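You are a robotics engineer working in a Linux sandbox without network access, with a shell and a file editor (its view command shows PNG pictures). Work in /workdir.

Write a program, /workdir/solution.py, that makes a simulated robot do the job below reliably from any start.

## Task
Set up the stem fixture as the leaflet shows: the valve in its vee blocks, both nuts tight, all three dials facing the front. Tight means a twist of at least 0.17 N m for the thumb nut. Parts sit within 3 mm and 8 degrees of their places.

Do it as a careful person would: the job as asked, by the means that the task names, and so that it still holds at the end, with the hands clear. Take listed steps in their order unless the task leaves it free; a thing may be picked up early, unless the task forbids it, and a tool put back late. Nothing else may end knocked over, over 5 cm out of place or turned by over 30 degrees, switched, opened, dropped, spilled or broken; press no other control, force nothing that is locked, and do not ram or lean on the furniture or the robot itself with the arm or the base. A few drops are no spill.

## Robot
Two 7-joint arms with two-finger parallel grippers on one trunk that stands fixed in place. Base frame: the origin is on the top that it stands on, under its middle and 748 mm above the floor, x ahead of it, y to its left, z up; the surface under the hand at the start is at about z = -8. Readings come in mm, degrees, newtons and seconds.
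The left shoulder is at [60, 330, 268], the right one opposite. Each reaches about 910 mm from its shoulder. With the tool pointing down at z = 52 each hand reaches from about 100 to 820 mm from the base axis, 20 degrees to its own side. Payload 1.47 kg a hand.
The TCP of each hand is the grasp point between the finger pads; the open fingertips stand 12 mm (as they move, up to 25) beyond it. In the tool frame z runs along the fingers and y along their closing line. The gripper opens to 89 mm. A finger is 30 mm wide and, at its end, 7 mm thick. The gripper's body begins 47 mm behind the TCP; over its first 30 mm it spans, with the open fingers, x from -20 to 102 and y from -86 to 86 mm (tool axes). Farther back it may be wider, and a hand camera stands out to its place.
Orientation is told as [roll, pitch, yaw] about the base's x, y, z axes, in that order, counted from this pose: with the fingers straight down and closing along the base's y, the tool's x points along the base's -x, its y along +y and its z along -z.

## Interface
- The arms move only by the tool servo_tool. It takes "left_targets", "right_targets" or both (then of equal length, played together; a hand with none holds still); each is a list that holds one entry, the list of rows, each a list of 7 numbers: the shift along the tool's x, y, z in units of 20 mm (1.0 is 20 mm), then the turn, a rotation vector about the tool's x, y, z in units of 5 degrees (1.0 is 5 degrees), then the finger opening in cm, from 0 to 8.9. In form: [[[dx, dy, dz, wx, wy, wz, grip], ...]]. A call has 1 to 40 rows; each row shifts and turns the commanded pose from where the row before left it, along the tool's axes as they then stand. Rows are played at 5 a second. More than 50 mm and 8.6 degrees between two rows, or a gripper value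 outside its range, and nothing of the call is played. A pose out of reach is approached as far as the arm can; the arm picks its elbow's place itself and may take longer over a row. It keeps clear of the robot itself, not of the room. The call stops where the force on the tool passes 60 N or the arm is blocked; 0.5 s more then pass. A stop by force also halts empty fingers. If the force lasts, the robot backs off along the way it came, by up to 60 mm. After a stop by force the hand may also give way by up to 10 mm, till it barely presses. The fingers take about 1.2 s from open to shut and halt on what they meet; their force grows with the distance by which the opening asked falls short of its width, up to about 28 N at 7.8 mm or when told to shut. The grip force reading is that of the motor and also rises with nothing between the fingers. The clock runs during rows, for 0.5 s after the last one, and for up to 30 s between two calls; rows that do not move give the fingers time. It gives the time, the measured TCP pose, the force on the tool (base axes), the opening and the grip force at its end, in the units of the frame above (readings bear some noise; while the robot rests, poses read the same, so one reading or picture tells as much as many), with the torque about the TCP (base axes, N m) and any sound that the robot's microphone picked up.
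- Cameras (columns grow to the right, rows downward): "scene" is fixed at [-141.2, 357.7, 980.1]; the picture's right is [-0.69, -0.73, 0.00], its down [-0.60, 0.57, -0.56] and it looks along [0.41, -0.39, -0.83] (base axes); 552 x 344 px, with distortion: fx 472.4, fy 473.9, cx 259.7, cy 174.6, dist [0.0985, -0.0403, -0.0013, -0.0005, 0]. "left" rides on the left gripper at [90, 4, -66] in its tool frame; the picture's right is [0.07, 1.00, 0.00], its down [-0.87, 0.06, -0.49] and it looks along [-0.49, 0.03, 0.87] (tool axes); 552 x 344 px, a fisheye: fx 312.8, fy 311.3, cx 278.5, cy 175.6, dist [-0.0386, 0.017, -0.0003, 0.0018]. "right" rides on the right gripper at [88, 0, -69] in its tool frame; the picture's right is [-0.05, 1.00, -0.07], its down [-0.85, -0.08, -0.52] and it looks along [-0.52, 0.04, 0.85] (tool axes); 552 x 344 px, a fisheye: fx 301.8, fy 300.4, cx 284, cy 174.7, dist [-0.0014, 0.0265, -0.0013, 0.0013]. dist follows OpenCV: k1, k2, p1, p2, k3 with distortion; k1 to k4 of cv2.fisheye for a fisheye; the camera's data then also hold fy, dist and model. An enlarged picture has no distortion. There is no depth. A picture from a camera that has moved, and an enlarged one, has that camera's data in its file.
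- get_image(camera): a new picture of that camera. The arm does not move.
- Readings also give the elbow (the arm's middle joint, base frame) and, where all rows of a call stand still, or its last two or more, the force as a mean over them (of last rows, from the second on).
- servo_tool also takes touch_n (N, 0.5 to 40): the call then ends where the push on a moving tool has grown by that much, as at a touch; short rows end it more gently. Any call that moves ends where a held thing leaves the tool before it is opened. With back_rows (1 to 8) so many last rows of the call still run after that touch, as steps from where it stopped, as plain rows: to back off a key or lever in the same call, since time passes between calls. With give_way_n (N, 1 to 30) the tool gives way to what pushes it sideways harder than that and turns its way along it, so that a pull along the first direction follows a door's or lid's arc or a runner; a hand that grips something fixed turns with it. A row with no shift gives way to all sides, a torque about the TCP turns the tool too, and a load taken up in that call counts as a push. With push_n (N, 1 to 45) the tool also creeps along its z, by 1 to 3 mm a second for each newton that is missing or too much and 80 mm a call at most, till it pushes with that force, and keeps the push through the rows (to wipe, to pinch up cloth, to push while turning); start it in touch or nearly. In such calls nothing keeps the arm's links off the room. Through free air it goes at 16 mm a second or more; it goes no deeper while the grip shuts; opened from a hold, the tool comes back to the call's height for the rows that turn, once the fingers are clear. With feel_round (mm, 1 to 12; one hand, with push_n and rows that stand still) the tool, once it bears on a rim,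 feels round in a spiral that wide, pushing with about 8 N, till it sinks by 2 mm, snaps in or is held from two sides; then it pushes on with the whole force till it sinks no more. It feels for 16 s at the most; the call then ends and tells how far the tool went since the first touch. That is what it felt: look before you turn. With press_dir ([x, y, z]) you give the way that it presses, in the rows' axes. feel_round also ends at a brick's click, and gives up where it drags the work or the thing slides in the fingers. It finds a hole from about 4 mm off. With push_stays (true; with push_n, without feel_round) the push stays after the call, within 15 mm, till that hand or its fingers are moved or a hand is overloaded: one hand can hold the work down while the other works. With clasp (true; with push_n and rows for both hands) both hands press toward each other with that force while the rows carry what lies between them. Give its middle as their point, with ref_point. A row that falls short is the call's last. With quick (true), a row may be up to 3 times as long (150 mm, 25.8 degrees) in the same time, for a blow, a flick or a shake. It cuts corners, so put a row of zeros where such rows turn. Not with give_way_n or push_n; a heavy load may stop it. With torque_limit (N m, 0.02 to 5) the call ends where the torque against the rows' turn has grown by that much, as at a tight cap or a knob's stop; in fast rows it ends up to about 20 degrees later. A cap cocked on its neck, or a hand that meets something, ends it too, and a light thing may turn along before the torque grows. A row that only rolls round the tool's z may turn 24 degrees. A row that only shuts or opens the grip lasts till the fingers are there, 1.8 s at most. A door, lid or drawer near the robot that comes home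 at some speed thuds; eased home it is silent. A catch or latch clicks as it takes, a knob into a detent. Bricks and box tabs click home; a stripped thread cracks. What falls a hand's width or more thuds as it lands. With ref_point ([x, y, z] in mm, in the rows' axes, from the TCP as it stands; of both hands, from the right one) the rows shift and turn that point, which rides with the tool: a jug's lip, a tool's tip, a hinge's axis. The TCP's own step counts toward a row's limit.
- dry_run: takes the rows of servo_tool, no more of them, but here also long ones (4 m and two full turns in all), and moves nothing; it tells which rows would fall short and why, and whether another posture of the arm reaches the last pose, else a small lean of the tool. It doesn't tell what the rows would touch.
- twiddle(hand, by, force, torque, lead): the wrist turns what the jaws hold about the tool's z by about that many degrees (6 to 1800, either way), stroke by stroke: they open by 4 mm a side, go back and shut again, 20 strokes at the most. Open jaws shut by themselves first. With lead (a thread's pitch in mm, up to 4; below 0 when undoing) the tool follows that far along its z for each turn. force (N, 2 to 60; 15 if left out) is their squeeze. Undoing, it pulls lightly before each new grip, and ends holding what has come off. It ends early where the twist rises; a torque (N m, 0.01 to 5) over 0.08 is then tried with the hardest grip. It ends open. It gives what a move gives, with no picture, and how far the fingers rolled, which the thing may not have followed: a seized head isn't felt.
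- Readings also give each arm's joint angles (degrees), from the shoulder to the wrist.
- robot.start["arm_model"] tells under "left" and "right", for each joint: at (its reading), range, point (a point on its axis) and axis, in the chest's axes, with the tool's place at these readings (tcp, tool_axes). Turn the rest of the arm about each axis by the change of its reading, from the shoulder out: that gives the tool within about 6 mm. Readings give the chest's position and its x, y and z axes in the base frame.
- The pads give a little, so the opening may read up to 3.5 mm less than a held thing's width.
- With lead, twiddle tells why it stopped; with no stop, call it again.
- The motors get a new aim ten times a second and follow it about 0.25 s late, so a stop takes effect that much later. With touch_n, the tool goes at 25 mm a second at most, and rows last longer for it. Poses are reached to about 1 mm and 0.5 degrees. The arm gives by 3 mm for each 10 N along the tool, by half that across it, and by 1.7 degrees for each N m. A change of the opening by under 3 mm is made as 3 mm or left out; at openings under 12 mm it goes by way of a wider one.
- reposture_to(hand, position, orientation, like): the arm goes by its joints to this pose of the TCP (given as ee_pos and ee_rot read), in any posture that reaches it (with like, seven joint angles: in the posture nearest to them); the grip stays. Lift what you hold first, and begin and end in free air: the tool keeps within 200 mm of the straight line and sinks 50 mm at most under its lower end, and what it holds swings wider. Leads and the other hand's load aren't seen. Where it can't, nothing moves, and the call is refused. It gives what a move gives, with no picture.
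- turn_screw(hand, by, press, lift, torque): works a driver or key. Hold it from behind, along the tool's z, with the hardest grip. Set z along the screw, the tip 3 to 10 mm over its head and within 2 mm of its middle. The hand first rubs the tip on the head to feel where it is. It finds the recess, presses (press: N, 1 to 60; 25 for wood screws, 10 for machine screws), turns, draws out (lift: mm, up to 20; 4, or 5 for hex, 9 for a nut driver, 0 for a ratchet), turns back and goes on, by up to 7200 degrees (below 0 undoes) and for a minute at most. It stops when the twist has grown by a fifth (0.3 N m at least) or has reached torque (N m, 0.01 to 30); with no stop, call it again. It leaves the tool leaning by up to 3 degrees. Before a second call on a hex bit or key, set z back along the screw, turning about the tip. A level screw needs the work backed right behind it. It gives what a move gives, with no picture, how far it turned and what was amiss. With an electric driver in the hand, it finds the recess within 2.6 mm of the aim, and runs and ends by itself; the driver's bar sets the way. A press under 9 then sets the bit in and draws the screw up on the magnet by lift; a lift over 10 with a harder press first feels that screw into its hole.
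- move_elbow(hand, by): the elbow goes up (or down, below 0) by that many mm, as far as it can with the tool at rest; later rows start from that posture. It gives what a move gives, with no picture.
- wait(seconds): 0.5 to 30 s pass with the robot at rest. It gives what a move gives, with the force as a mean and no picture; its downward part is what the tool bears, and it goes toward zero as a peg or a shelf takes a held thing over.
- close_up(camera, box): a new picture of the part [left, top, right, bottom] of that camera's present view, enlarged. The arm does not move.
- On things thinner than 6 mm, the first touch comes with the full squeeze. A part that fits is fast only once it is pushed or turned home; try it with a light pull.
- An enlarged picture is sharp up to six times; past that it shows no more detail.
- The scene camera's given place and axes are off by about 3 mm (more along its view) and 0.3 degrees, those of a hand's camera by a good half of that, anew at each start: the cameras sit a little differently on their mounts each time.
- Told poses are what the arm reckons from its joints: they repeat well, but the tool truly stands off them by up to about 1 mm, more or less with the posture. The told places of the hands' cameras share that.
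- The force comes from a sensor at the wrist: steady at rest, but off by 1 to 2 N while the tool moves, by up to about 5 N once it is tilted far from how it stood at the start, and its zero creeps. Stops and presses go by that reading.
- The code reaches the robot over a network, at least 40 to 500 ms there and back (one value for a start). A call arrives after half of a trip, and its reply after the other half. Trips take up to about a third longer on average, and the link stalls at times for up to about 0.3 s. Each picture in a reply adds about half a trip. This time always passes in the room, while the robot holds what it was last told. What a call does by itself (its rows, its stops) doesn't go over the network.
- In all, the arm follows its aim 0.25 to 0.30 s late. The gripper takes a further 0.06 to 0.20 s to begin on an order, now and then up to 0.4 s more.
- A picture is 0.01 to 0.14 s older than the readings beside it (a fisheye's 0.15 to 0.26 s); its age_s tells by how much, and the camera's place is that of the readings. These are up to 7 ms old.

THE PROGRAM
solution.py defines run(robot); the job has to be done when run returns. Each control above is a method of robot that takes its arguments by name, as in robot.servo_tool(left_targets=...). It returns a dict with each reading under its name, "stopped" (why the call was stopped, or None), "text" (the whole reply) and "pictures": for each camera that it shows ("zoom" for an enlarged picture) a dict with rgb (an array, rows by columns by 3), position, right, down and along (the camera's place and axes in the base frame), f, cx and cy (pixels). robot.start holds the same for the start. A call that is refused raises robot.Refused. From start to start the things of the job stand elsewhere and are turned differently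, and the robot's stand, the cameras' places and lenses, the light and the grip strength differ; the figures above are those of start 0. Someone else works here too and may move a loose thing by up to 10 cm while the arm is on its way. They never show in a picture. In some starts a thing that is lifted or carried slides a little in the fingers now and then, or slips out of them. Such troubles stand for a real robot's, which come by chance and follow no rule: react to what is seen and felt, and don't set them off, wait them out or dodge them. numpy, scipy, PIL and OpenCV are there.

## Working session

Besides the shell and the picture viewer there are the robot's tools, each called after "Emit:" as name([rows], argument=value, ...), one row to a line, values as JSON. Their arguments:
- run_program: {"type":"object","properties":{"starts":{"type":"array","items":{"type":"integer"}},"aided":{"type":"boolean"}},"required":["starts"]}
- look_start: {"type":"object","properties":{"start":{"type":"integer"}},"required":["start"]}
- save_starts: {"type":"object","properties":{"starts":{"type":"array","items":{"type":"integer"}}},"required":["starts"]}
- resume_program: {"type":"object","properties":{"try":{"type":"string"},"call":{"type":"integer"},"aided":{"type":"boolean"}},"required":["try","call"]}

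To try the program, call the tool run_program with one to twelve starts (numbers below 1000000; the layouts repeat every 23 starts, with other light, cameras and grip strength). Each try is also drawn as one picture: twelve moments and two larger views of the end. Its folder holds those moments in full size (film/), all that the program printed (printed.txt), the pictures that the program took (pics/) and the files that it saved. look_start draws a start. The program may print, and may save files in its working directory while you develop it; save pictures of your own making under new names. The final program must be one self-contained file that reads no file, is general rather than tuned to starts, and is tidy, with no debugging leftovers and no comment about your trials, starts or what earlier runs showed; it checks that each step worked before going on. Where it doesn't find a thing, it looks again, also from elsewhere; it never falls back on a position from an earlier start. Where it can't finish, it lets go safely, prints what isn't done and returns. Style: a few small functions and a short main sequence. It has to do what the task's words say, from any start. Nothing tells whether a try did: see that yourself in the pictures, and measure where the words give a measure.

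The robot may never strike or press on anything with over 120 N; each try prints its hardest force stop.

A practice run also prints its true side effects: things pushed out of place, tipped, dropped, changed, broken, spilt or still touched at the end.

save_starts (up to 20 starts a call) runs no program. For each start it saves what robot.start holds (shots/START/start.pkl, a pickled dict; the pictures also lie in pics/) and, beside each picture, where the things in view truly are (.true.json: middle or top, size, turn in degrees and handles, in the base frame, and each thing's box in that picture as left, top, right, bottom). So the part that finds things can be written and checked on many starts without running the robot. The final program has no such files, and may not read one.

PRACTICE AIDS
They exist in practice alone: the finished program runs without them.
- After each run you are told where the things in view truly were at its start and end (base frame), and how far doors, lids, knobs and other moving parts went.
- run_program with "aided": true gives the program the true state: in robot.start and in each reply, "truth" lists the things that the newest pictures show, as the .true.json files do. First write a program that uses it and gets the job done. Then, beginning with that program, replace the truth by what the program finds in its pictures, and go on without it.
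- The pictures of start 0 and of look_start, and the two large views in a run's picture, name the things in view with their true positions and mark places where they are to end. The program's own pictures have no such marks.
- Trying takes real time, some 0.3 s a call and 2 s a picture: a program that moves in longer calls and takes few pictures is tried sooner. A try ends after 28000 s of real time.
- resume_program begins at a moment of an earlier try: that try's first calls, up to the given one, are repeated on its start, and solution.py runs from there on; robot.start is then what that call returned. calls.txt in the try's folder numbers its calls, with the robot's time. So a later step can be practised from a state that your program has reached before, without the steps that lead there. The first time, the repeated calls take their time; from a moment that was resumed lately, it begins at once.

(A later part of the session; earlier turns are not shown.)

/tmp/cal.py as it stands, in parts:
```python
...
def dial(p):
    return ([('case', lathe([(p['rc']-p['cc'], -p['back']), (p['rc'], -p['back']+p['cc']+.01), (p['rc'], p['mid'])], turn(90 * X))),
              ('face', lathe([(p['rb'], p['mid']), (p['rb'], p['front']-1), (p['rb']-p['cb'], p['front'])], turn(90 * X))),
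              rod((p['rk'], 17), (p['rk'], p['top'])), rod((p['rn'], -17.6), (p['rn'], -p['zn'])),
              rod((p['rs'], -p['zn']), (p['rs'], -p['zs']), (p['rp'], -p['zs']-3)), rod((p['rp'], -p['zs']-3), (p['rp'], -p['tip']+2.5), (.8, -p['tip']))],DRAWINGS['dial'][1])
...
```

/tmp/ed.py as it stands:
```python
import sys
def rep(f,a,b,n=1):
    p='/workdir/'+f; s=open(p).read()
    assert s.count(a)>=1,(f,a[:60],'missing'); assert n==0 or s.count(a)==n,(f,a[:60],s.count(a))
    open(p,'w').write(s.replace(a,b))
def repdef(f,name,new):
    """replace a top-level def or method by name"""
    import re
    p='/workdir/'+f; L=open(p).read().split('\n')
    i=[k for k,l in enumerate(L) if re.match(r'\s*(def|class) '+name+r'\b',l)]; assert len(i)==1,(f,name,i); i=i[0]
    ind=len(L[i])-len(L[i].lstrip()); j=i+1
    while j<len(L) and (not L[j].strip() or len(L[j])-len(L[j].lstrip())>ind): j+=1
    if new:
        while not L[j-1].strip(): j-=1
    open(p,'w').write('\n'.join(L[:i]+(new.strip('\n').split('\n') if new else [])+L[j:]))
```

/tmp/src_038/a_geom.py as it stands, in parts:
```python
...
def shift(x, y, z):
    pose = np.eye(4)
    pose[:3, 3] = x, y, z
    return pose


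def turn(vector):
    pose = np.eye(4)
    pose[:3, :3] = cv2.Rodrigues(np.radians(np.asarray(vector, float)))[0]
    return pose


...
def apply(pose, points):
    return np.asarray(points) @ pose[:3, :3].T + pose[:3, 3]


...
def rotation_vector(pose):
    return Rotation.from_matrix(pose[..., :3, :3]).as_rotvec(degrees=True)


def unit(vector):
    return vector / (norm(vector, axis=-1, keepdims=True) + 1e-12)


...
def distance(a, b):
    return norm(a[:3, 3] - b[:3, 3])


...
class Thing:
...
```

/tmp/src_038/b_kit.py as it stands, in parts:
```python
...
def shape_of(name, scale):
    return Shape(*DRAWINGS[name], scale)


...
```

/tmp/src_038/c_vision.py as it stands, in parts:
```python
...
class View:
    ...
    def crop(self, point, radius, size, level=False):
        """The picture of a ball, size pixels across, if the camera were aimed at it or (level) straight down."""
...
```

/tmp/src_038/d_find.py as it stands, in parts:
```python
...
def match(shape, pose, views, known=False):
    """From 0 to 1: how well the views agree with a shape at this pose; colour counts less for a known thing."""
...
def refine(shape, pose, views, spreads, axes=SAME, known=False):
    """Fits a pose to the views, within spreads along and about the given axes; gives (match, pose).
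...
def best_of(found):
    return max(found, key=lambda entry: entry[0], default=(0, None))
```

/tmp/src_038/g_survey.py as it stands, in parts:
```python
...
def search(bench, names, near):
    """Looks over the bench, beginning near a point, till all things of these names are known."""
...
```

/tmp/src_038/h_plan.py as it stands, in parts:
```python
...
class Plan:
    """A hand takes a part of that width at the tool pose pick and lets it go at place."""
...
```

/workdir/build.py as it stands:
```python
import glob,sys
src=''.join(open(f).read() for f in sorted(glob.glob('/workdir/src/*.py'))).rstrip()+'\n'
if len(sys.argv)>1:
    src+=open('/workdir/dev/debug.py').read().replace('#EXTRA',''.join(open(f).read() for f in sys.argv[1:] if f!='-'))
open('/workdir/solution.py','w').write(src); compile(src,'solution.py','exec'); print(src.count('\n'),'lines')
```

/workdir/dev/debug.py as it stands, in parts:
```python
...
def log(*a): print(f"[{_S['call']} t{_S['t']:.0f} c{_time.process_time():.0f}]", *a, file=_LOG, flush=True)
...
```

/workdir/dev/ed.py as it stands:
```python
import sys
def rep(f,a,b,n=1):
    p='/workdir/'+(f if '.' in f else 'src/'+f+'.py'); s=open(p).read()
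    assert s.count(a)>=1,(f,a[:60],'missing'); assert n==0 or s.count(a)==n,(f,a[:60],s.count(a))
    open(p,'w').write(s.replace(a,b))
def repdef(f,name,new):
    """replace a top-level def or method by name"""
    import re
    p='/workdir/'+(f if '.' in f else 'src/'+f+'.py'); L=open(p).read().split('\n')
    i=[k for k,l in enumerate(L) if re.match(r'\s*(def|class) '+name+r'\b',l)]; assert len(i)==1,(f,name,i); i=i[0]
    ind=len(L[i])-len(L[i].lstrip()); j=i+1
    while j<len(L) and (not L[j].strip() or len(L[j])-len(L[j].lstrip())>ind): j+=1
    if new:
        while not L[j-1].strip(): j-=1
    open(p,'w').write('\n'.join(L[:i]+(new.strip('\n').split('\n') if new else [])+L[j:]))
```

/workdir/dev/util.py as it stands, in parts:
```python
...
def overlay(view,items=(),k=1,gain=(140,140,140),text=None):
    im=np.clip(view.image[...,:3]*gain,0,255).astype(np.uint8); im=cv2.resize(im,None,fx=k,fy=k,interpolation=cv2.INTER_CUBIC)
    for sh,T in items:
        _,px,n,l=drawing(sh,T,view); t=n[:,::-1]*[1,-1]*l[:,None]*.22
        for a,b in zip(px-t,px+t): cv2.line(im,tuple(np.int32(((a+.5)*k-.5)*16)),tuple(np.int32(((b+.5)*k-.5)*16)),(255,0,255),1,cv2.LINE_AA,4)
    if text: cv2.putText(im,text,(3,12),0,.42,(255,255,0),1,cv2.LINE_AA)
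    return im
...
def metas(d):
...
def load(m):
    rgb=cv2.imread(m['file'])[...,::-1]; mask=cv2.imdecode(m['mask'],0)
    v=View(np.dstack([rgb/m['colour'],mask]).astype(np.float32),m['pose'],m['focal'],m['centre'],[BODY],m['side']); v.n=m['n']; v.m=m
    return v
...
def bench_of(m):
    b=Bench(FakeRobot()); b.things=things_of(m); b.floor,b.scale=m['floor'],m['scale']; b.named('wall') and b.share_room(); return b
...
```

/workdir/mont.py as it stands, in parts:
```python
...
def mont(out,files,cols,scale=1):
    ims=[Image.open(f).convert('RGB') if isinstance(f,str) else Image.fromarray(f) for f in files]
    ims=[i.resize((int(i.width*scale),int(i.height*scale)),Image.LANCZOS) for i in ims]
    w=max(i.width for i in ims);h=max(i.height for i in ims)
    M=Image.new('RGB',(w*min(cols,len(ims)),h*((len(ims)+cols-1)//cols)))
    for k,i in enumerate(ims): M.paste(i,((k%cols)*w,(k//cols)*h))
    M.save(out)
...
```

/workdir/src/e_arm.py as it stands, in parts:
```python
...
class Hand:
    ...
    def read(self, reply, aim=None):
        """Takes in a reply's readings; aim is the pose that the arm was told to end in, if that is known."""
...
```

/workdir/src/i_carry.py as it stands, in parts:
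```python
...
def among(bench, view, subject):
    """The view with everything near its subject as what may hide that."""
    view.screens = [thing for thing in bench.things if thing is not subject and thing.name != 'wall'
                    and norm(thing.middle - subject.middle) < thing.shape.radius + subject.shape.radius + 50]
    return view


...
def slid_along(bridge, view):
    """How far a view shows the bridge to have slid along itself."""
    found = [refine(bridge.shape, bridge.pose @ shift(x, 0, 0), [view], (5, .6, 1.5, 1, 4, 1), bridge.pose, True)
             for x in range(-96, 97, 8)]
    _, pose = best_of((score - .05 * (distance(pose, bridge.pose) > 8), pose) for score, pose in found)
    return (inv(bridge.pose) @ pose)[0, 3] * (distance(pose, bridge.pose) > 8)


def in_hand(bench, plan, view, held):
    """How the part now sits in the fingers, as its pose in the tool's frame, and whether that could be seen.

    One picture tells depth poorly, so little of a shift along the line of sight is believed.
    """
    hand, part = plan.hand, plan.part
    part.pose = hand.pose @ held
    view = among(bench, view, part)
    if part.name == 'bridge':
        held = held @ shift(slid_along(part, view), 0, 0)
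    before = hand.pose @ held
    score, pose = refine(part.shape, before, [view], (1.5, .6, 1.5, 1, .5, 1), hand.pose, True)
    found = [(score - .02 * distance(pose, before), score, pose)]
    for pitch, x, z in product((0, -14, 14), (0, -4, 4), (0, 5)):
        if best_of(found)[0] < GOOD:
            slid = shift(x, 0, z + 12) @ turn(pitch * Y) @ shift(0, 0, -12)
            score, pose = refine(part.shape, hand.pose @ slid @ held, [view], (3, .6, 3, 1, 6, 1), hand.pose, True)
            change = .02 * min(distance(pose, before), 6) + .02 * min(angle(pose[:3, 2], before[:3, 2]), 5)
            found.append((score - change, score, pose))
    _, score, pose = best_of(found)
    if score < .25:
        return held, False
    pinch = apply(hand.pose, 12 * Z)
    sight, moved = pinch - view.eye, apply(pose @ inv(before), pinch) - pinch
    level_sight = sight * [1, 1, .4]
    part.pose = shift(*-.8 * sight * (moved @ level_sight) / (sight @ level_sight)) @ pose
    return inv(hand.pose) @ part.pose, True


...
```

View /workdir/pics/v.png

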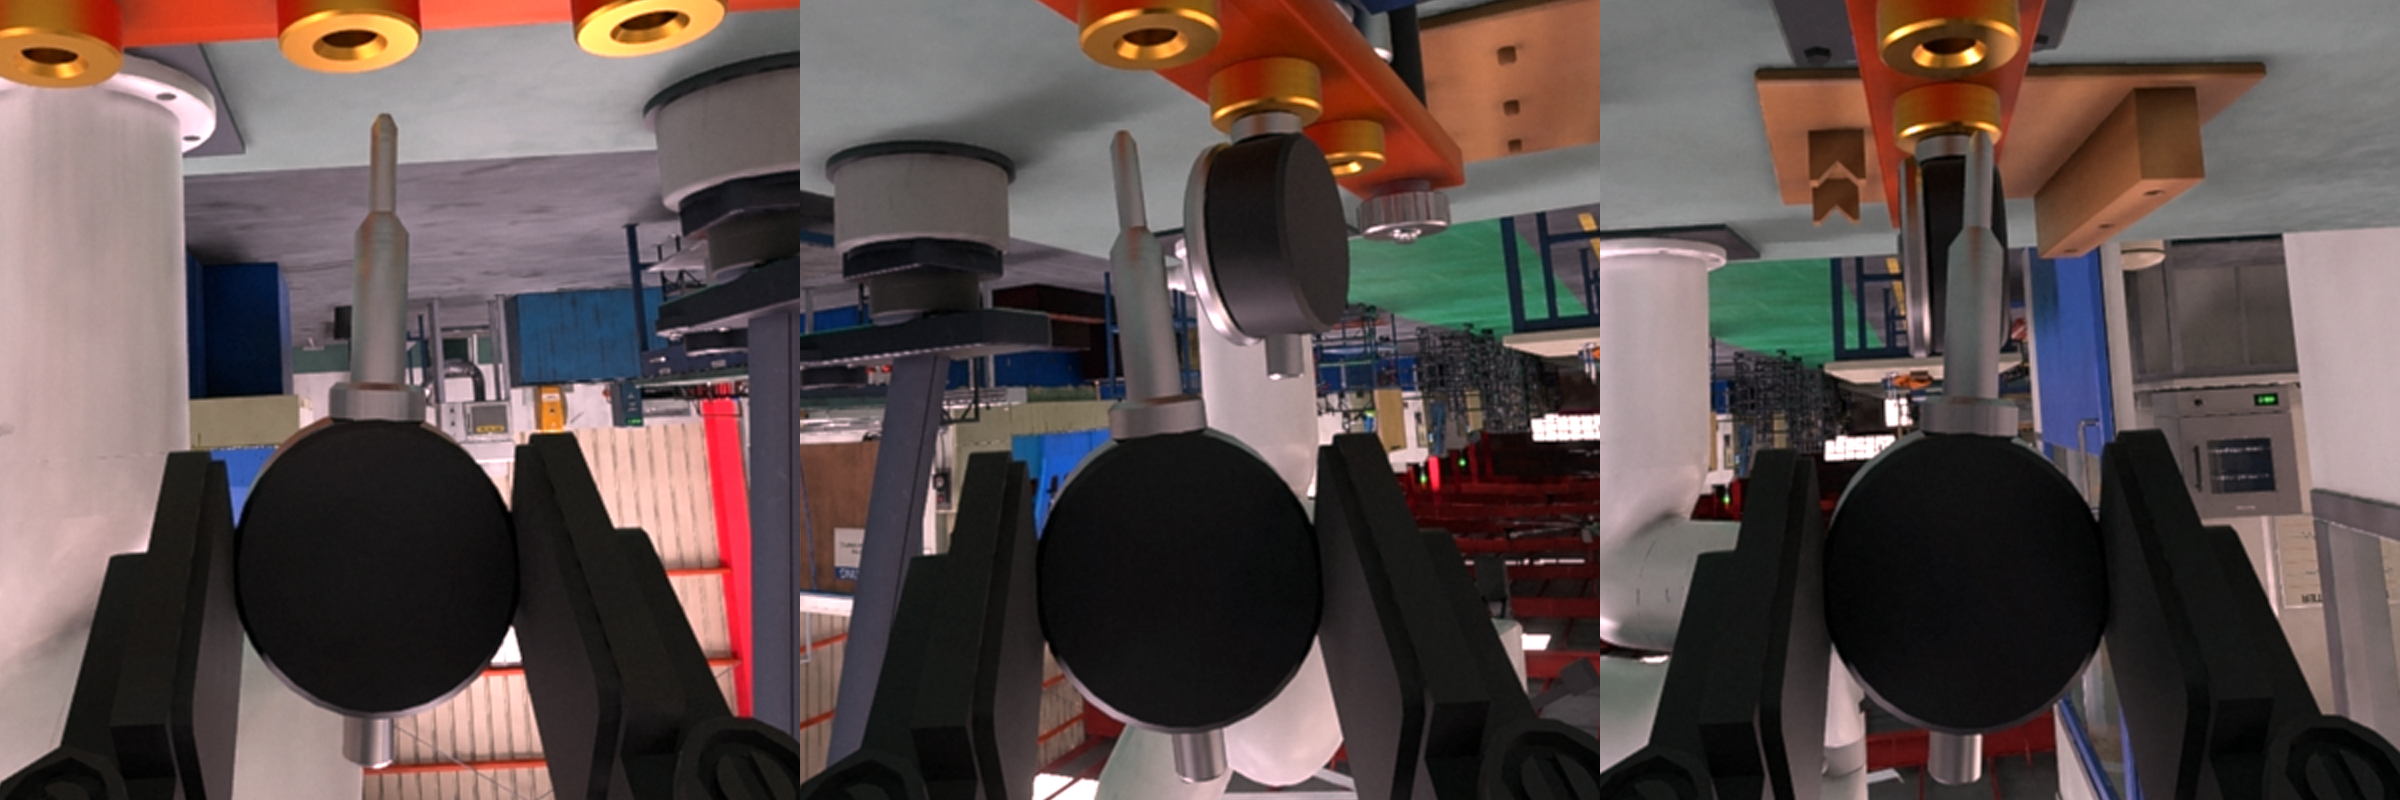

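```bash
cd /workdir && cat > /tmp/l.py <<'E'
import re,glob,sys
for f in sorted(glob.glob('/workdir/runs/0[34][680]_*/log.txt')):
    if '030_' in f: continue
    out=[];cur=None
    for l in open(f):
        if 'in_hand' in l:
            cur=None
            if 'dial(' in l:
                m=re.search(r'(left|right) ([0-9.]+) .*\] v\d+ \(([^|]*)\|x(\S+) z(\d+)/(\S+)\)\] -> \[\(([^|]*)\|',l)
                a,b=[list(map(float,m[k].split())) for k in (3,7)]
                cur=[f"{l.split()[0]} {m[1][0]} w{float(m[2]):.0f} x{m[4]} z{m[5]}/{m[6]} d({b[0]-a[0]:.1f},{b[2]-a[2]:.1f})"]; out.append(cur)
        elif cur and '] lower [' in l: cur.append(round(float(l.split('-> ')[1].split()[0])))
    for c in out:
        if len(c)>2: print(f.split('/')[-2],c)
    print(len(out),end=' ')
E
python3 /tmp/l.py; grep -n "'dial'" -A4 src/b_kit.py | cut -c1-200
```

```text
036_start243 ['[648 l w38 x90 z112/180 d(0.4,0.5)', 39, 36, 38, 39, 29]
5 036_start246 ['[761 l w19 x0 z143/180 d(-0.5,-0.8)', 36, 0]
6 4 5 6 3 036_start251 ['[661 r w38 x90 z112/-180 d(1.0,0.8)', 38, 38, 38, 38, 37]
5 3 3 036_start599 ['[678 l w37 x-90 z135/180 d(0.0,-0.1)', 37, 26]
036_start599 ['[858 r w37 x90 z112/-180 d(1.8,1.2)', 37, 37, 36, 27]
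7 0 3 4 4 3 0 4 2 038_start610 ['[842 l w37 x90 z113/-180 d(0.5,0.3)', 34, 36, 34, 36, 36]
7 5 038_start612 ['[703 l w38 x-90 z128/180 d(-0.8,-0.7)', 38, 39, 38, 38, 37]
038_start612 ['[827 l w38 x-90 z127/180 d(-0.3,-0.4)', 37, 38, 38, 37, 37]
7 5 040_start614 ['[605 l w40 x90 z128/180 d(2.9,3.0)', 39, 39, 40, 40, 30]
040_start614 ['[756 l w40 x90 z127/180 d(1.4,1.3)', 35, 40, 40, 40, 39]
040_start614 ['[813 l w40 x90 z127/-180 d(1.7,1.9)', 40, 40, 40, 40, 30]
8 4 5 6 3 040_start619 ['[585 r w38 x117 z116/-146 d(-1.8,-0.9)', 38, 21]
4 3 040_start621 ['[544 r w37 x-90 z127/180 d(0.2,0.0)', 33, 37, 37, 36, 37]
5 5 4 040_start624 ['[647 l w37 x90 z112/-180 d(1.3,1.1)', 37, 37, 37, 37, 34]
8 4 62:    'dial': ([('case', lathe([(17.65, -8.8), (17.65, 5.5)], turn(90 * X))),
63-              ('face', lathe([(18.9, 5.5), (18.9, 7.9), (17.9, 8.9)], turn(90 * X))),
64-              rod((2.9, 17), (2.9, 25.2)), rod((6.4, -17.6), (6.4, -22.2)),
65-              rod((3.65, -22.2), (3.65, -43), (1.7, -46)), rod((1.7, -46), (1.7, -57.5), (.8, -60))],
66-             [ring(1.9, 8.9, turn(90 * X)), np.array([[.6, -8.9, 2], [.5, -8.9, 15], [-.5, -8.9, 15], [-.6, -8.9, 2]])]),
--
68:COUNTS = {'vee block': 2, 'end stop': 2, 'valve': 1, 'pillar': 2, 'bridge': 1, 'nut': 2, 'bush': 3, 'dial': 3}
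69:SMALL = 'vee block', 'bush', 'nut', 'end stop', 'pillar', 'dial'
70-ROUND, SUPPORTS = ('end stop', 'valve', 'pillar', 'nut', 'bush'), ('plate', 'tray')
71-
72-# How well a close picture of each part usually matches its drawing.
73:USUAL_MATCH = {'vee block': .8, 'end stop': .65, 'valve': .5, 'pillar': .68, 'bridge': .8, 'nut': .65, 'bush': .72, 'dial': .57}
74-
75-# The ways in which a part can lie, from the handiest to the least handy.
76-RESTS = {
77-    'vee block': [SAME, ON_SIDE, turn(90 * X), UPSIDE_DOWN],
--
84:    'dial': [turn(75 * Y), turn(75 * Y) @ turn(180 * Z), turn(-90 * X), turn(90 * X)],
85-}
86-
87-# The radii between which a part's top face is plain only if the part stands upright.
88-PLAIN_TOPS = {'nut': (6.5, 9.5), 'end stop': (2, 6.5)}
--
102:    'dial': [(spin, 17.8, 11, 15, 0) for spin in spins(2)]
103-            + [(spin @ turn(skew * Y) @ ACROSS, 37.5, 8.8, 0, .2 + abs(skew) / 40)
104-               for skew in (0, -30, 30, -50, 50) for spin in spins(2)]
105-            + [(shift(0, 0, -40) @ spin, 7.4, 0, 3, 4) for spin in spins(12)],
106-}
--
109:TURNING_GRIPS = {'nut': (-2.4, 23.6), 'dial': (13, 17.8)}
110-
111-
112-@lru_cache
113-def shape_of(name, scale):
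--
119:    turns = spins(24 if name in ROUND else 1 if name == 'dial' else 2)
120-    return np.vstack([turns, turns @ UPSIDE_DOWN]) if name in ('pillar', 'bridge') else turns
121-
122-
123-def resting_turns(name, handy):
--
126:    if name == 'dial':
127-        rests = RESTS[name] if handy else [SAME] + [turn(lean * Y) @ spin for lean in (70, 100) for spin in spins(8)]
128-    count, span = (15, 180) if name in ('vee block', 'pillar') else (30, 360)
129-    return [spin @ rest for rest in rests for spin in spins(1 if name in ROUND and abs(rest[2, 2]) > .99 else count, span)]
130-
```

```bash
cd /workdir && cat src/c_vision.py | sed -n 40,135p
```

```text
        focal, centre = size / 2 * local[2] / radius, (size - 1) / 2 - size / 2 * local[:2] / radius
        old, new = (np.array([[f, 0, c[0]], [0, f, c[1]], [0, 0, 1]])
                    for f, c in ((self.focal, self.centre), (focal, centre)))
        warp = new @ pose[:3, :3].T @ self.pose[:3, :3] @ inv(old)
        smooth = cv2.GaussianBlur(self.image, (0, 0), max(.3, .45 * self.focal / focal))
        return View(cv2.warpPerspective(smooth, warp, (size, size)), pose, focal, centre, self.screens, self.side)

    def without(self, things, margin):
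        """This view with the things, or just the edges of those that others can lie on, marked as accounted for."""
        flat = [t for t in things if t.name in (*SUPPORTS, 'foot')]
        solids = [apply(t.pose, solid) for t in things if t not in flat and t.name != 'wall' for solid in t.shape.solids]
        known, image = covered(self, solids, self.image.shape[:2], margin), self.image.copy()
        for thing in flat:
            _, pixels, normals, lengths = drawing(thing.shape, thing.pose, self)
            along, per_mm = normals[:, ::-1] * [.5, -.5] * lengths[:, None], self.focal / norm(thing.middle - self.eye)
            strokes = list(np.int32(np.stack([pixels - along, pixels + along], 1)))
            cv2.polylines(known, strokes, False, 1, int(2 * margin * per_mm) + 1)
        image[..., 3] *= 1 + known
        return View(image, self.pose, self.focal, self.centre, self.screens, self.side)

    def halved(self):
        return View(cv2.pyrDown(self.image), self.pose, self.focal / 2, self.centre / 2, self.screens, self.side)

    @cached_property
    def slopes(self):
        """Edge strength as a vector at twice the angle of the edge's normal."""
        logs = cv2.GaussianBlur(np.log(self.image[..., :3] + .15), (0, 0), .6)
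        dx, dy = (cv2.Scharr(logs, -1, *d) / 32 for d in ((1, 0), (0, 1)))
        field = np.dstack([(dx * dx - dy * dy).mean(2), 2 * (dx * dy).mean(2)])
        field *= cv2.dilate(abs(self.image[..., 3] - 1), np.ones((5, 5)))[..., None] < .02
        return field / np.sqrt(norm(field, axis=2, keepdims=True) + 1e-12)


def sample(image, pixels):
    flat = np.float32(pixels).reshape(len(pixels), -1, 2) if len(pixels) else np.zeros((1, 1, 2), np.float32)
    values = cv2.remap(image, flat, None, cv2.INTER_LINEAR)
    return values[:len(pixels)].reshape(pixels.shape[:-1] + image.shape[2:])


def covered(view, solids, size, margin):
    """The pixels that convex solids cover, widened by a margin in mm."""
    mask = np.zeros(size, np.uint8)
    for corners in solids:
        outline = cv2.convexHull(np.clip(view.project(corners), -3e4, 3e4).astype(np.int32))
        cv2.fillConvexPoly(mask, outline, 1)
        cv2.polylines(mask, [outline], True, 1, int(2 * margin * view.focal / norm(corners.mean(0) - view.eye)) + 1)
    return mask


def drawing(shape, pose, view):
    """Where a shape's edges fall in a view: (own points, pixels, unit normals, lengths in pixels)."""
    points, tangents = shape.outline(apply(inv(pose), view.eye))
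    shown = view.shows(apply(pose, points))
    points, tangents = points[shown], tangents[shown]
    pixels = view.project(apply(pose, points))
    along = view.project(apply(pose, points + tangents)) - pixels
    return points, pixels, unit(along)[:, ::-1] * [1, -1], norm(along, axis=1)


def doubled(normals):
    return np.c_[normals[:, 0] ** 2 - normals[:, 1] ** 2, 2 * normals.prod(1)]


def nearest_edges(view, pixels, normals, reach):
    """For each drawn point: the offset along its normal to a like edge in the picture, and its clearness."""
    steps = np.arange(-reach - 1, reach + 2.)
    slopes = sample(view.slopes, pixels[:, None] + steps[:, None] * normals[:, None])
    strength = np.maximum(np.einsum('nkd,nd->nk', slopes, doubled(normals)), 0)
    before, here, after = strength[:, :-2], strength[:, 1:-1], strength[:, 2:]
    clear = here ** 2 / (here ** 2 + FAINT_EDGE ** 2) * (here / (norm(slopes[:, 1:-1], axis=2) + 1e-9)) ** 3
    clear *= (here >= before) & (here >= after)
    offsets = steps[1:-1] + np.clip((after - before) / (4 * here - 2 * before - 2 * after + 1e-9), -.5, .5)
    best = np.arange(len(pixels)), (clear * here ** .25 * np.exp(-(offsets / reach) ** 2)).argmax(1)
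    return offsets[best], clear[best]


def adjust(shape, pose_in, spreads, views, reaches):
    """Finds the numbers x (about 0, with these spreads) that lay the edges of pose_in(x, view) on the views."""
    x, spreads = np.zeros(len(spreads)), np.array(spreads, float)
    for reach in reaches:
        rows, gaps, weights = [], [], []
        for view in views:
            points, pixels, normals, lengths = drawing(shape, pose_in(x * spreads, view), view)
            offsets, clear = nearest_edges(view, pixels, normals, reach)
            varied = [view.project(apply(pose_in((x + d) * spreads, view), points)) for d in .01 * np.eye(len(x))]
            rows.append(((varied - pixels) * normals).sum(2).T / .01)
            gaps.append(offsets)
            weights.append(clear * np.minimum(lengths, 4) / (2 * reach ** 2))
        rows, gaps, weights, step = np.vstack(rows), np.hstack(gaps), np.hstack(weights), 0 * x
        for softness in (1, .5, .3, .3):
            weighted = rows.T * weights / (1 + ((gaps - rows @ step) / (softness * reach)) ** 2) ** 2
            step = np.linalg.solve(weighted @ rows + np.eye(len(x)), weighted @ gaps - x)
        x = x + step
    return x * spreads
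```

```bash
cd /workdir; sed -n 1,75p src/d_find.py
```

```text
# ---------------------------------------------------------------- finding things in a picture

# Each tone: the least and the most by which it is redder, bluer and lighter than the table (as logarithms),
# and the change of hue over which the likeness fades.
TONES = {
    'table': ((-.04, -.04, -1), (.04, .04, .3), .08), 'paper': ((.1, .04, -.2), (.35, .25, .9), .08),
    'iron': ((.07, .06, -1.1), (.3, .3, .05), .1), 'steel': ((.06, .04, -.9), (.35, .28, 1.2), .18),
    'dark': ((-.08, -.08, -3), (.3, .28, -.7), .2), 'blue': ((-1.2, .33, -1.7), (-.08, 1.1, .6), .2),
    'red': ((.8, -.6, -1.4), (2.2, .7, .4), .25), 'green': ((-1.5, -.9, -1), (-.3, 0, .5), .2),
    'face': ((.08, -.06, .2), (.35, .25, 1), .1), 'case': ((.03, 0, -3), (.3, .28, -.25), .2),
    'brass': ((.12, -3.5, -1.7), (.75, -.42, .7), .25), 'wood': ((.3, -.45, -.9), (.85, 0, .5), .13),
}
ON_LEVEL, LYING, FREE = (8, 8, .3, .01, .01, 8), (8, 8, 4, .01, .01, 8), (8, 8, 8, 10, 10, 10)


def ramp(value, zero, one):
    return np.clip((value - zero) / (one - zero), 0, 1)


def tone_likeness(colours, tones=TONES):
    """How well colours, given as multiples of the table's colour, suit each of the tones."""
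    traits = np.log(colours[..., :3] + .04) @ np.float32([[1, 0, 1 / 3], [-1, -1, 1 / 3], [0, 1, 1 / 3]])
    gaps = [norm((traits - np.clip(traits, low, high)) / [fade, fade, .4], axis=-1)
            for low, high, fade in map(TONES.get, tones)]
    return np.float32(1 - np.stack(gaps, -1).clip(0, 1)) * colours[..., 3:].clip(0, 1)


def surface_tones(shape, pose, view):
    """Pixels on the surface that a view sees of a shape, their tones' numbers and their weights.

    Bright metal that mirrors the table counts for little.
    """
    eye = apply(inv(pose), view.eye)
    points, normals, solids = np.split(shape.patches, [3, 6], 1)
    solids, sight = solids[:, 0].astype(int), unit(eye - points)
    facing = (sight * normals).sum(1)
    mirrors_table = (2 * facing[:, None] * normals - sight) @ pose[2, :3] < 0
    weights = facing * np.where(mirrors_table & np.isin(shape.tones, ('steel', 'brass'))[solids], .15, 1)
    seen = np.flatnonzero(facing > .2)
    seen = seen[~shape.hides(points[seen], eye) & view.shows(apply(pose, points[seen]))]
    tones = np.array([list(TONES).index(tone) for tone in shape.tones])[solids[seen]]
    return view.project(apply(pose, points[seen])), tones, weights[seen] / (weights[seen].sum() + 1)


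def match(shape, pose, views, known=False):
    """From 0 to 1: how well the views agree with a shape at this pose; colour counts less for a known thing."""
    agreeing, expected, shown = 0, 15, max(view.shows(apply(pose, shape.patches[::3, :3])).mean() for view in views)
    for view in views:
        spots, tones, weights = surface_tones(shape, pose, view)
        likeness = tone_likeness(sample(view.image, spots))[np.arange(len(tones)), tones] @ weights
        _, pixels, normals, lengths = drawing(shape, pose, view)
        offsets, clear = nearest_edges(view, pixels, normals, 2)
        agreeing += (clear * np.exp(-(offsets / 1.5) ** 2)) @ lengths * min(1, .15 + .5 * known + 1.2 * likeness)
        expected += lengths.sum()
    return agreeing / expected * ramp(shown, .1, .55)


def framed(views, shape, pose, size=180):
    """The views cut down to a shape, no finer than they are sharp."""
    middle, radius = apply(pose, shape.middle), 1.2 * shape.radius + 4
    return [v.crop(middle, radius, int(min(size, 2.6 * radius * v.focal / norm(middle - v.eye)))) for v in views]


def slide(shape, poses, view, slack):
    """Slides each pose across a view by up to slack; gives (score, pose) at its best place, the best first."""
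    cell = max(.7, shape.radius / 30)
    steps = int(slack / cell) + 1
    size = 2 * (int(1.5 * shape.radius / cell) + steps + 3)
    view = view.crop(apply(poses[0], shape.middle), size * cell / 2, size, level=True)
    view.screens = []
    strength = norm(view.slopes, axis=2, keepdims=True)
    directions = np.exp(2j * np.pi * np.arange(12) / 12)
    alike = np.maximum(unit(view.slopes) @ np.float32([directions.real, directions.imag]), 0)
    edges = cv2.dilate(alike ** 2 * strength ** 2 / (strength ** 2 + 4 * FAINT_EDGE ** 2), np.ones((3, 3)))
    maps = np.ascontiguousarray(np.dstack([cv2.blur(edges, (3, 3)), tone_likeness(view.image)]).transpose(2, 1, 0))
```

```bash
cd /workdir && cat dev/x_trace.py; grep -n "def nudge" -A4 src/a_geom.py
```

```text
trace('plan_shove','face_front','plan_move','confirm','lower','track','in_hand','work_home','touch_plate','measure_plate','note_small','paper_edge','free_spot','check_seat')
_fs=find_small
def find_small(name, shape, point, view, handy):
    r=_fs(name, shape, point, view, handy)
    if r[0]>.3: log('    small',name,handy,_show(r))
    return r
_df=drift_of
def drift_of(bench, base, view):
    r=_df(bench, base, view); log('drift',(r@base.pose-base.pose)[:3,3],'%.2f'%rotation_vector(r)[2]); return r
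_rf=refine
def refine(*a,**k):
    r=_rf(*a,**k); c=[f.name for f in _tb.extract_stack()[-4:-1]]
    if 'in_hand' in c or 'check_seat' in c: log('    refine','in_hand' if 'in_hand' in c else 'seat','%.2f'%r[0],'shift',(r[1]-a[1])[:3,3],'turn',rotation_vector(r[1]@inv(a[1])))
    return r
_pl=Hand.play
def _play(self, poses, **o):
    r=_pl(self, poses, **o)
    if r and not o and len(poses)>1: log('    err',(self.pose-poses[-1])[:3,3])
    return r
Hand.play=_play
39:def nudge(step):
40-    """The pose that shifts by step[:3] and turns by the rotation vector step[3:6]."""
41-    return shift(*step[:3]) @ turn(step[3:6])
42-
43-
```

```bash
cd /workdir && grep -n "^def refine" -A18 src/d_find.py; cat > dev/roll.py <<'E'
exec(open('/workdir/dev/util.py').read())
import re
def pose_of(s):
    m=re.match(r'\(([^|]*)\|x(\S+) z(\d+)/(\S+)\)',s); p=list(map(float,m[1].split())); xb,t,zb=np.radians([float(m[k]) for k in (2,3,4)])
    z=np.array([np.sin(t)*np.cos(zb),np.sin(t)*np.sin(zb),np.cos(t)]); h=np.array([np.cos(xb),np.sin(xb),0])
    x=unit(h-Z*(h@z)/z[2]) if abs(z[2])>.15 else unit(h-z*(h@z))
    T=np.eye(4);T[:3]=np.c_[x,np.cross(z,x),z,p];return T
def cases(pattern):
    for f in sorted(glob.glob(pattern)):
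        out=[];cur=None;d=os.path.dirname(f)
        for l in open(f):
            if '] in_hand' in l:
                cur=None
                if 'dial(' in l:
                    m=re.search(r'(left|right) ([0-9.]+) .*\] v(\d+) (\([^)]*\))\] -> \[(\([^)]*\))',l)
                    cur=dict(d=d,call=l.split()[0],w=float(m[2]),n=int(m[3]),held=pose_of(m[4]),after=pose_of(m[5]),short=[]); out.append(cur)
            elif cur and '] lower [' in l: cur['short'].append(round(float(l.split('-> ')[1].split()[0])))
        if out:
            ms=metas(d)
            for c in out:
                c['m']=[m for m in ms if m['n']==c['n']][0]; yield c
if __name__=='__main__':
  k=0
  for c in cases('/workdir/runs/0[34][680]_*/log.txt'):
    k+=1
    if len(c['short'])<2 and k%9: continue
    m=c['m']; b=bench_of(m); v=load(m); before=m['tool']@c['held']
    part=Thing('dial',shape_of('dial',m['scale']),before); v=among(b,v,part)
    sc=[]
    for a in range(-12,13,2):
        s,p=refine(part.shape,before@turn(a*Y),[v],(1.5,.6,1.5,1,.5,1),m['tool'],True); sc.append((s,rotation_vector(inv(before)@p)[1]))
    print(c['d'][-12:],c['call'],round(c['w']),c['short'],' '.join('%.2f'%s for s,_ in sc),'best %.1f'%max(sc)[1],flush=True)
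E
python3 dev/roll.py
```

```text
90:def refine(shape, pose, views, spreads, axes=SAME, known=False):
91-    """Fits a pose to the views, within spreads along and about the given axes; gives (match, pose).
92-
93-    The thing may look a percent larger or smaller than its shape.
94-    """
95-    for size, reaches in ((90, (4, 3, 2)), (200 if shape.radius < 40 else 330, (4, 3, 2, 2))):
96-        pivot, cuts = moved_to(axes, apply(pose, shape.middle)), framed(views, shape, pose, size)
97-        local = inv(pivot) @ pose
98-        x = adjust(shape, lambda x, _: pivot @ nudge(x[:6]) @ grown(x[6]) @ local, (*spreads, .008), cuts, reaches)
99-        pose = pivot @ nudge(x[:6]) @ local
100-    return match(shape, pivot @ nudge(x[:6]) @ grown(x[6]) @ local, cuts, known), pose
101-
102-
103-def track(shape, pose, views, spreads, slack, known=False):
104-    """Finds a thing again that may be off its pose by about slack; gives (match, pose)."""
105-    heights = (0, -5, 5) if spreads == FREE and len(views) > 1 else (0,)
106-    starts = [pose] + [start for _, start in slide(shape, [shift(0, 0, z) @ pose for z in heights], views[-1], slack)]
107-    return best_of(refine(shape, start, views, spreads, known=known) for start in starts)
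108-
036_start243 [648 38 [39, 36, 38, 39, 29] 0.39 0.39 0.43 0.42 0.41 0.40 0.45 0.39 0.49 0.49 0.42 0.37 0.38 best 5.0
036_start246 [761 19 [36, 0] 0.49 0.51 0.54 0.56 0.59 0.56 0.56 0.58 0.55 0.52 0.48 0.46 0.39 best -4.0
036_start248 [612 37 [-1] 0.42 0.47 0.46 0.48 0.49 0.50 0.58 0.53 0.45 0.46 0.43 0.44 0.45 best 0.6
036_start250 [537 18 [0] 0.41 0.44 0.45 0.50 0.52 0.53 0.55 0.51 0.49 0.49 0.48 0.46 0.46 best -0.1
036_start251 [661 38 [38, 38, 38, 38, 37] 0.35 0.36 0.36 0.50 0.56 0.49 0.37 0.35 0.40 0.39 0.44 0.37 0.37 best -4.0
036_start252 [632 38 [0] 0.42 0.44 0.44 0.42 0.43 0.60 0.60 0.50 0.47 0.42 0.40 0.41 0.41 best -0.4
036_start599 [678 37 [37, 26] 0.28 0.27 0.31 0.40 0.39 0.35 0.32 0.31 0.33 0.31 0.26 0.29 0.28 best -4.6
036_start599 [827 37 [0] 0.24 0.27 0.27 0.27 0.27 0.33 0.44 0.43 0.32 0.31 0.27 0.26 0.27 best 1.0
036_start599 [858 37 [37, 37, 36, 27] 0.32 0.38 0.41 0.37 0.33 0.33 0.36 0.36 0.29 0.31 0.30 0.29 0.34 best -8.0
038_start602 [713 38 [0] 0.50 0.47 0.48 0.47 0.55 0.60 0.66 0.59 0.52 0.50 0.50 0.52 0.47 best -0.2
038_start608 [547 38 [21] 0.35 0.35 0.34 0.34 0.37 0.39 0.46 0.47 0.39 0.35 0.36 0.36 0.35 best 0.6
038_start610 [842 37 [34, 36, 34, 36, 36] 0.35 0.30 0.34 0.35 0.52 0.41 0.34 0.34 0.32 0.29 0.29 0.29 0.28 best -3.8
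038_start610 [896 37 [17] 0.34 0.40 0.35 0.33 0.37 0.48 0.50 0.33 0.35 0.33 0.29 0.34 0.28 best -0.4
038_start612 [703 38 [38, 39, 38, 38, 37] 0.35 0.37 0.38 0.40 0.38 0.39 0.39 0.40 0.55 0.56 0.34 0.36 0.36 best 4.9
038_start612 [827 38 [37, 38, 38, 37, 37] 0.35 0.36 0.41 0.41 0.38 0.40 0.45 0.43 0.50 0.48 0.42 0.37 0.32 best 4.4
038_start613 [708 37 [1] 0.31 0.31 0.30 0.32 0.35 0.44 0.47 0.37 0.31 0.31 0.29 0.29 0.30 best -0.7
040_start614 [605 40 [39, 39, 40, 40, 30] 0.12 0.13 0.22 0.24 0.23 0.16 0.13 0.10 0.09 0.08 0.06 0.08 0.09 best -5.4
040_start614 [756 40 [35, 40, 40, 40, 39] 0.37 0.40 0.42 0.46 0.40 0.47 0.46 0.45 0.64 0.61 0.44 0.40 0.38 best 4.0
040_start614 [813 40 [40, 40, 40, 40, 30] 0.31 0.33 0.32 0.57 0.42 0.35 0.41 0.32 0.29 0.29 0.32 0.33 0.25 best -5.9
040_start614 [968 40 [22] 0.55 0.56 0.55 0.56 0.57 0.59 0.60 0.56 0.55 0.54 0.55 0.55 0.55 best -0.1
040_start616 [696 37 [5] 0.41 0.37 0.42 0.40 0.43 0.51 0.56 0.46 0.41 0.42 0.38 0.37 0.36 best 0.0
040_start618 [639 38 [1] 0.40 0.38 0.38 0.39 0.38 0.51 0.52 0.51 0.37 0.38 0.36 0.36 0.39 best -0.1
040_start619 [585 38 [38, 21] 0.26 0.28 0.25 0.26 0.28 0.30 0.40 0.42 0.30 0.28 0.24 0.27 0.26 best 0.9
040_start621 [544 37 [33, 37, 37, 36, 37] 0.30 0.30 0.30 0.29 0.30 0.30 0.33 0.34 0.32 0.38 0.31 0.30 0.29 best 5.1
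040_start623 [714 39 [21] 0.36 0.32 0.33 0.31 0.40 0.43 0.50 0.41 0.39 0.35 0.34 0.33 0.33 best -0.0
040_start624 [647 37 [37, 37, 37, 37, 34] 0.32 0.37 0.37 0.35 0.39 0.35 0.37 0.46 0.51 0.37 0.38 0.38 0.36 best 3.7
040_start624 [790 7 [20] 0.19 0.23 0.22 0.26 0.22 0.21 0.35 0.24 0.28 0.26 0.19 0.20 0.19 best -0.3
```

```bash
cd /workdir && cat > /tmp/e.py <<'E'
exec(open('/workdir/dev/ed.py').read())
rep('i_carry','''def in_hand(bench, plan, view, held):''','''def rolled_by(dial, view, tool):
    """How far a view shows a dial that is held by its rim to have rolled between the pads."""
    found = [refine(dial.shape, dial.pose @ turn(roll * Y), [view], PINCHED, tool, True) for roll in range(-12, 13, 2)]
    rolls = [(score, rotation_vector(inv(dial.pose) @ pose)[1]) for score, pose in found]
    return best_of((score - .004 * abs(roll), roll) for score, roll in rolls)[1]


def in_hand(bench, plan, view, held):''')
rep('i_carry','''        held = held @ shift(slid_along(part, view), 0, 0)
''','''        held = held @ shift(slid_along(part, view), 0, 0)
    if part.name == 'dial' and plan.width > 30:
        held = held @ turn(rolled_by(part, view, hand.pose) * Y)
''')
rep('i_carry','''[view], (1.5, .6, 1.5, 1, .5, 1), hand.pose, True)''','''[view], PINCHED, hand.pose, True)''')
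rep('d_find','''ON_LEVEL, LYING, FREE = (8, 8, .3, .01, .01, 8), (8, 8, 4, .01, .01, 8), (8, 8, 8, 10, 10, 10)
''','''
# How far a thing may be off its pose, along and about three axes.
ON_LEVEL, LYING, FREE = (8, 8, .3, .01, .01, 8), (8, 8, 4, .01, .01, 8), (8, 8, 8, 10, 10, 10)
PINCHED = 1.5, .6, 1.5, 1, .5, 1
''')
E
python3 /tmp/e.py; grep -n "def best_of" -A4 src/*.py; cat > /tmp/r.py <<'E'
__name__='x'
exec(open('/workdir/dev/roll.py').read())
from types import SimpleNamespace as NS
n=0
for c in cases('/workdir/runs/0[34][680]_*/log.txt'):
    if c['w']<30: continue
    m=c['m']; b=bench_of(m); v=load(m); before=m['tool']@c['held']
    part=Thing('dial',shape_of('dial',m['scale']),before)
    b.things=[t for t in b.things if not(t.name=='dial' and distance(t.pose,before)<10)]
    t=time.process_time()
    held,seen=in_hand(b,Plan(0,part,NS(pose=m['tool']),c['w']),v,c['held'])
    tip=lambda h: apply(h,-60*Z); d=apply(inv(c['after']),tip(held))+60*Z; n+=1
    if len(c['short'])>1 or norm(d[:2])>1.5: print(c['d'][-12:],c['call'],c['short'],'roll %.1f'%rotation_vector(inv(c['held'])@held)[1],'shift',(held-c['held'])[:3,3],'tip change',d,seen,'%.1fs'%(time.process_time()-t),flush=True)
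print(n)
E
python3 /tmp/r.py
```

```text
src/d_find.py:225:def best_of(found):
src/d_find.py-226-    return max(found, key=lambda entry: entry[0], default=(0, None))
src/d_find.py-227-
src/d_find.py-228-
036_start243 [648 [39, 36, 38, 39, 29] roll 4.4 shift [ 0.79 -0.23  0.49] tip change [-4.9   1.29 -0.17] True 1.7s
036_start243 [709 [20] roll -1.9 shift [-0.22  0.05 -0.13] tip change [ 2.24 -0.01  0.04] True 0.7s
036_start243 [856 [0] roll -2.3 shift [-0.02  0.39  0.14] tip change [ 2.36  0.29 -0.02] True 1.3s
036_start246 [803 [0] roll 2.1 shift [-0.68  0.19 -0.38] tip change [-2.18  0.95 -0.48] True 1.3s
036_start247 [545 [20] roll -2.9 shift [-0.34  0.08 -0.5 ] tip change [ 1.45 -1.3   0.09] True 0.8s
036_start247 [627 [0] roll 2.1 shift [0.09 0.12 0.09] tip change [-2.18 -0.13 -0.04] True 1.6s
036_start247 [660 [0] roll 1.6 shift [-0.32  0.33  0.22] tip change [-1.61 -0.49  0.19] True 2.0s
036_start248 [671 [1] roll -2.6 shift [ 0.56  0.1  -0.01] tip change [ 3.72 -0.55 -0.58] True 1.3s
036_start249 [605 [0] roll -1.9 shift [-0.55 -0.05 -0.05] tip change [1.92 0.4  0.62] True 1.1s
036_start249 [847 [0] roll -2.1 shift [-0.34  0.16  0.44] tip change [ 2.11 -0.1  -0.01] True 2.1s
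036_start251 [661 [38, 38, 38, 38, 37] roll -4.1 shift [ 1.02 -0.22  0.83] tip change [3.37 0.95 0.07] True 0.9s
036_start599 [678 [37, 26] roll -4.3 shift [-0.03  0.04 -0.17] tip change [3.89 0.41 0.18] True 2.0s
036_start599 [858 [37, 37, 36, 27] roll -8.2 shift [1.84 0.31 1.12] tip change [8.42 0.76 0.61] True 2.0s
038_start608 [145 [0] roll 1.9 shift [-0.06 -0.15 -0.06] tip change [-2.09  0.64  0.01] True 1.2s
038_start609 [618 [18] roll 0.5 shift [-0.25 -0.25 -0.74] tip change [-0.71 -2.3   0.83] True 0.8s
038_start610 [178 [-1] roll -1.1 shift [1.61 0.53 2.34] tip change [ 0.92  2.76 -1.36] True 1.3s
038_start610 [842 [34, 36, 34, 36, 36] roll -4.1 shift [ 0.35 -0.05  0.22] tip change [ 4.24 -0.91  0.33] True 1.1s
038_start612 [703 [38, 39, 38, 38, 37] roll 4.8 shift [-0.74 -0.11 -0.74] tip change [-4.21 -0.1   0.12] True 0.9s
038_start612 [827 [37, 38, 38, 37, 37] roll 4.5 shift [-0.17 -0.24 -0.43] tip change [-3.91 -0.51  0.04] True 1.2s
038_start613 [611 [1] roll -5.4 shift [-0.48  0.43 -0.57] tip change [ 4.72 -0.1   0.21] True 1.1s
040_start614 [605 [39, 39, 40, 40, 30] roll -5.5 shift [ 2.93 -0.41  3.1 ] tip change [4.81 0.27 0.12] True 0.8s
040_start614 [756 [35, 40, 40, 40, 39] roll 4.0 shift [ 1.36 -0.22  1.18] tip change [-4.27 -0.1   0.25] True 0.9s
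040_start614 [813 [40, 40, 40, 40, 30] roll -5.9 shift [ 1.74 -0.54  1.51] tip change [4.39 2.31 0.42] True 0.9s
040_start614 [937 [1] roll -3.6 shift [-0.21  0.33 -0.11] tip change [3.69 0.04 0.19] True 0.6s
040_start616 [578 [0] roll 2.2 shift [-0.43  0.4   0.4 ] tip change [-2.15 -0.47  0.11] True 1.2s
040_start617 [779 [0] roll -1.4 shift [-0.52 -0.15 -0.33] tip change [ 1.61 -0.92 -0.31] True 1.1s
040_start617 [905 [1] roll 1.7 shift [-0.66 -0.36 -0.43] tip change [-1.71 -0.2  -0.01] True 1.0s
040_start619 [585 [38, 21] roll -0.3 shift [-1.73 -0.6  -0.95] tip change [ 0.04 -0.24 -0.01] True 1.7s
040_start621 [544 [33, 37, 37, 36, 37] roll 4.6 shift [0.24 0.22 0.02] tip change [-4.35  2.08  0.13] True 2.1s
040_start624 [647 [37, 37, 37, 37, 34] roll 4.2 shift [1.28 0.19 1.02] tip change [-4.42 -0.27  0.22] True 0.9s
040_start625 [708 [1] roll -1.7 shift [-0.81 -0.2  -0.48] tip change [ 1.57 -3.38 -0.19] True 1.0s
137
```

```bash
cd /workdir && cat > /tmp/r2.py <<'E'
__name__='x'
exec(open('/workdir/dev/roll.py').read())
from types import SimpleNamespace as NS
ims=[]
for pat,call in (('036_start248','[671'),('038_start613','[611'),('040_start614','[937'),('036_start243','[709'),('036_start247','[545'),('040_start625','[708')):
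  for c in cases(f'/workdir/runs/{pat}/log.txt'):
    if c['call']!=call: continue
    m=c['m']; b=bench_of(m); v=load(m); before=m['tool']@c['held']
    part=Thing('dial',shape_of('dial',m['scale']),before)
    held,seen=in_hand(b,Plan(0,part,NS(pose=m['tool']),c['w']),v,c['held'])
    v.screens=[]; cr=v.crop(apply(before,part.shape.middle),62,400)
    ims.append(overlay(cr,[(part.shape,m['tool']@held)],1,text=pat+call+' z%.0f'%before[2,3]))
mont('/workdir/pics/v.png',ims,3,1)
E
python3 /tmp/r2.py
```

```text
(no output)
```

View /workdir/pics/v.png

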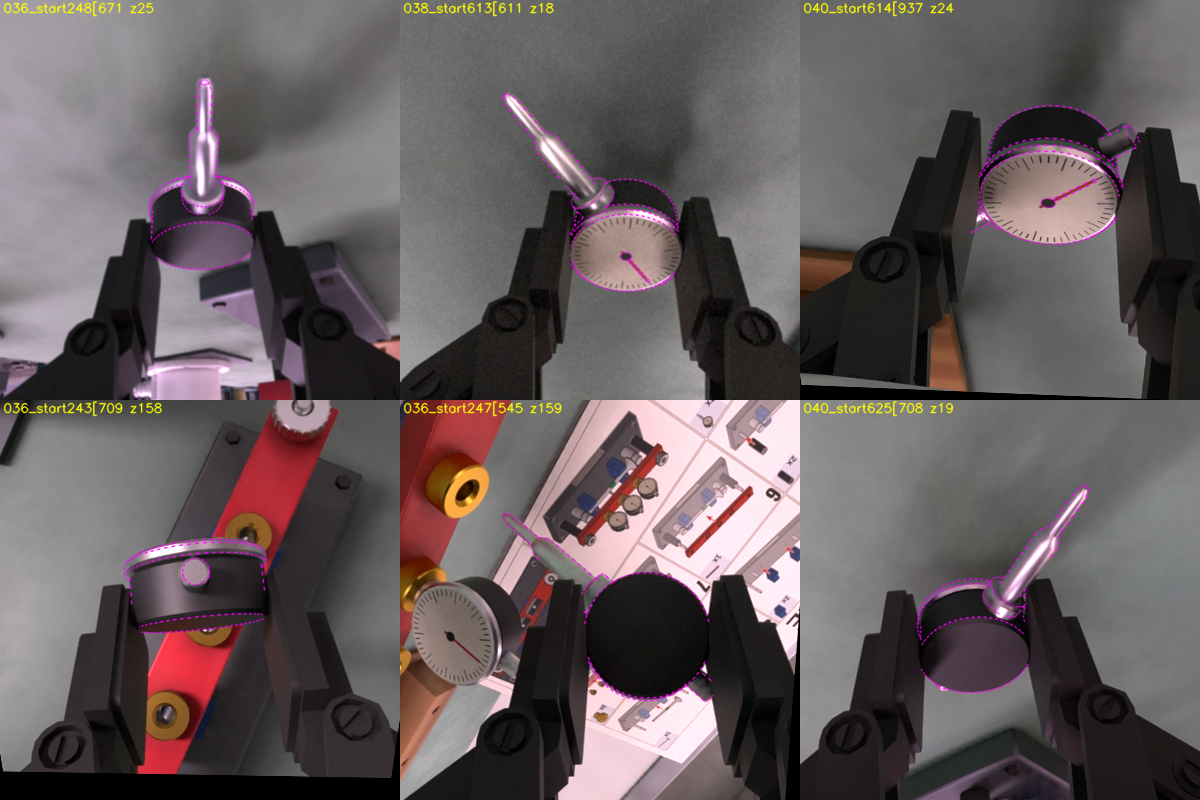

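```bash
cd /workdir && python3 build.py dev/x_trace.py
```

```text
2088 lines
```

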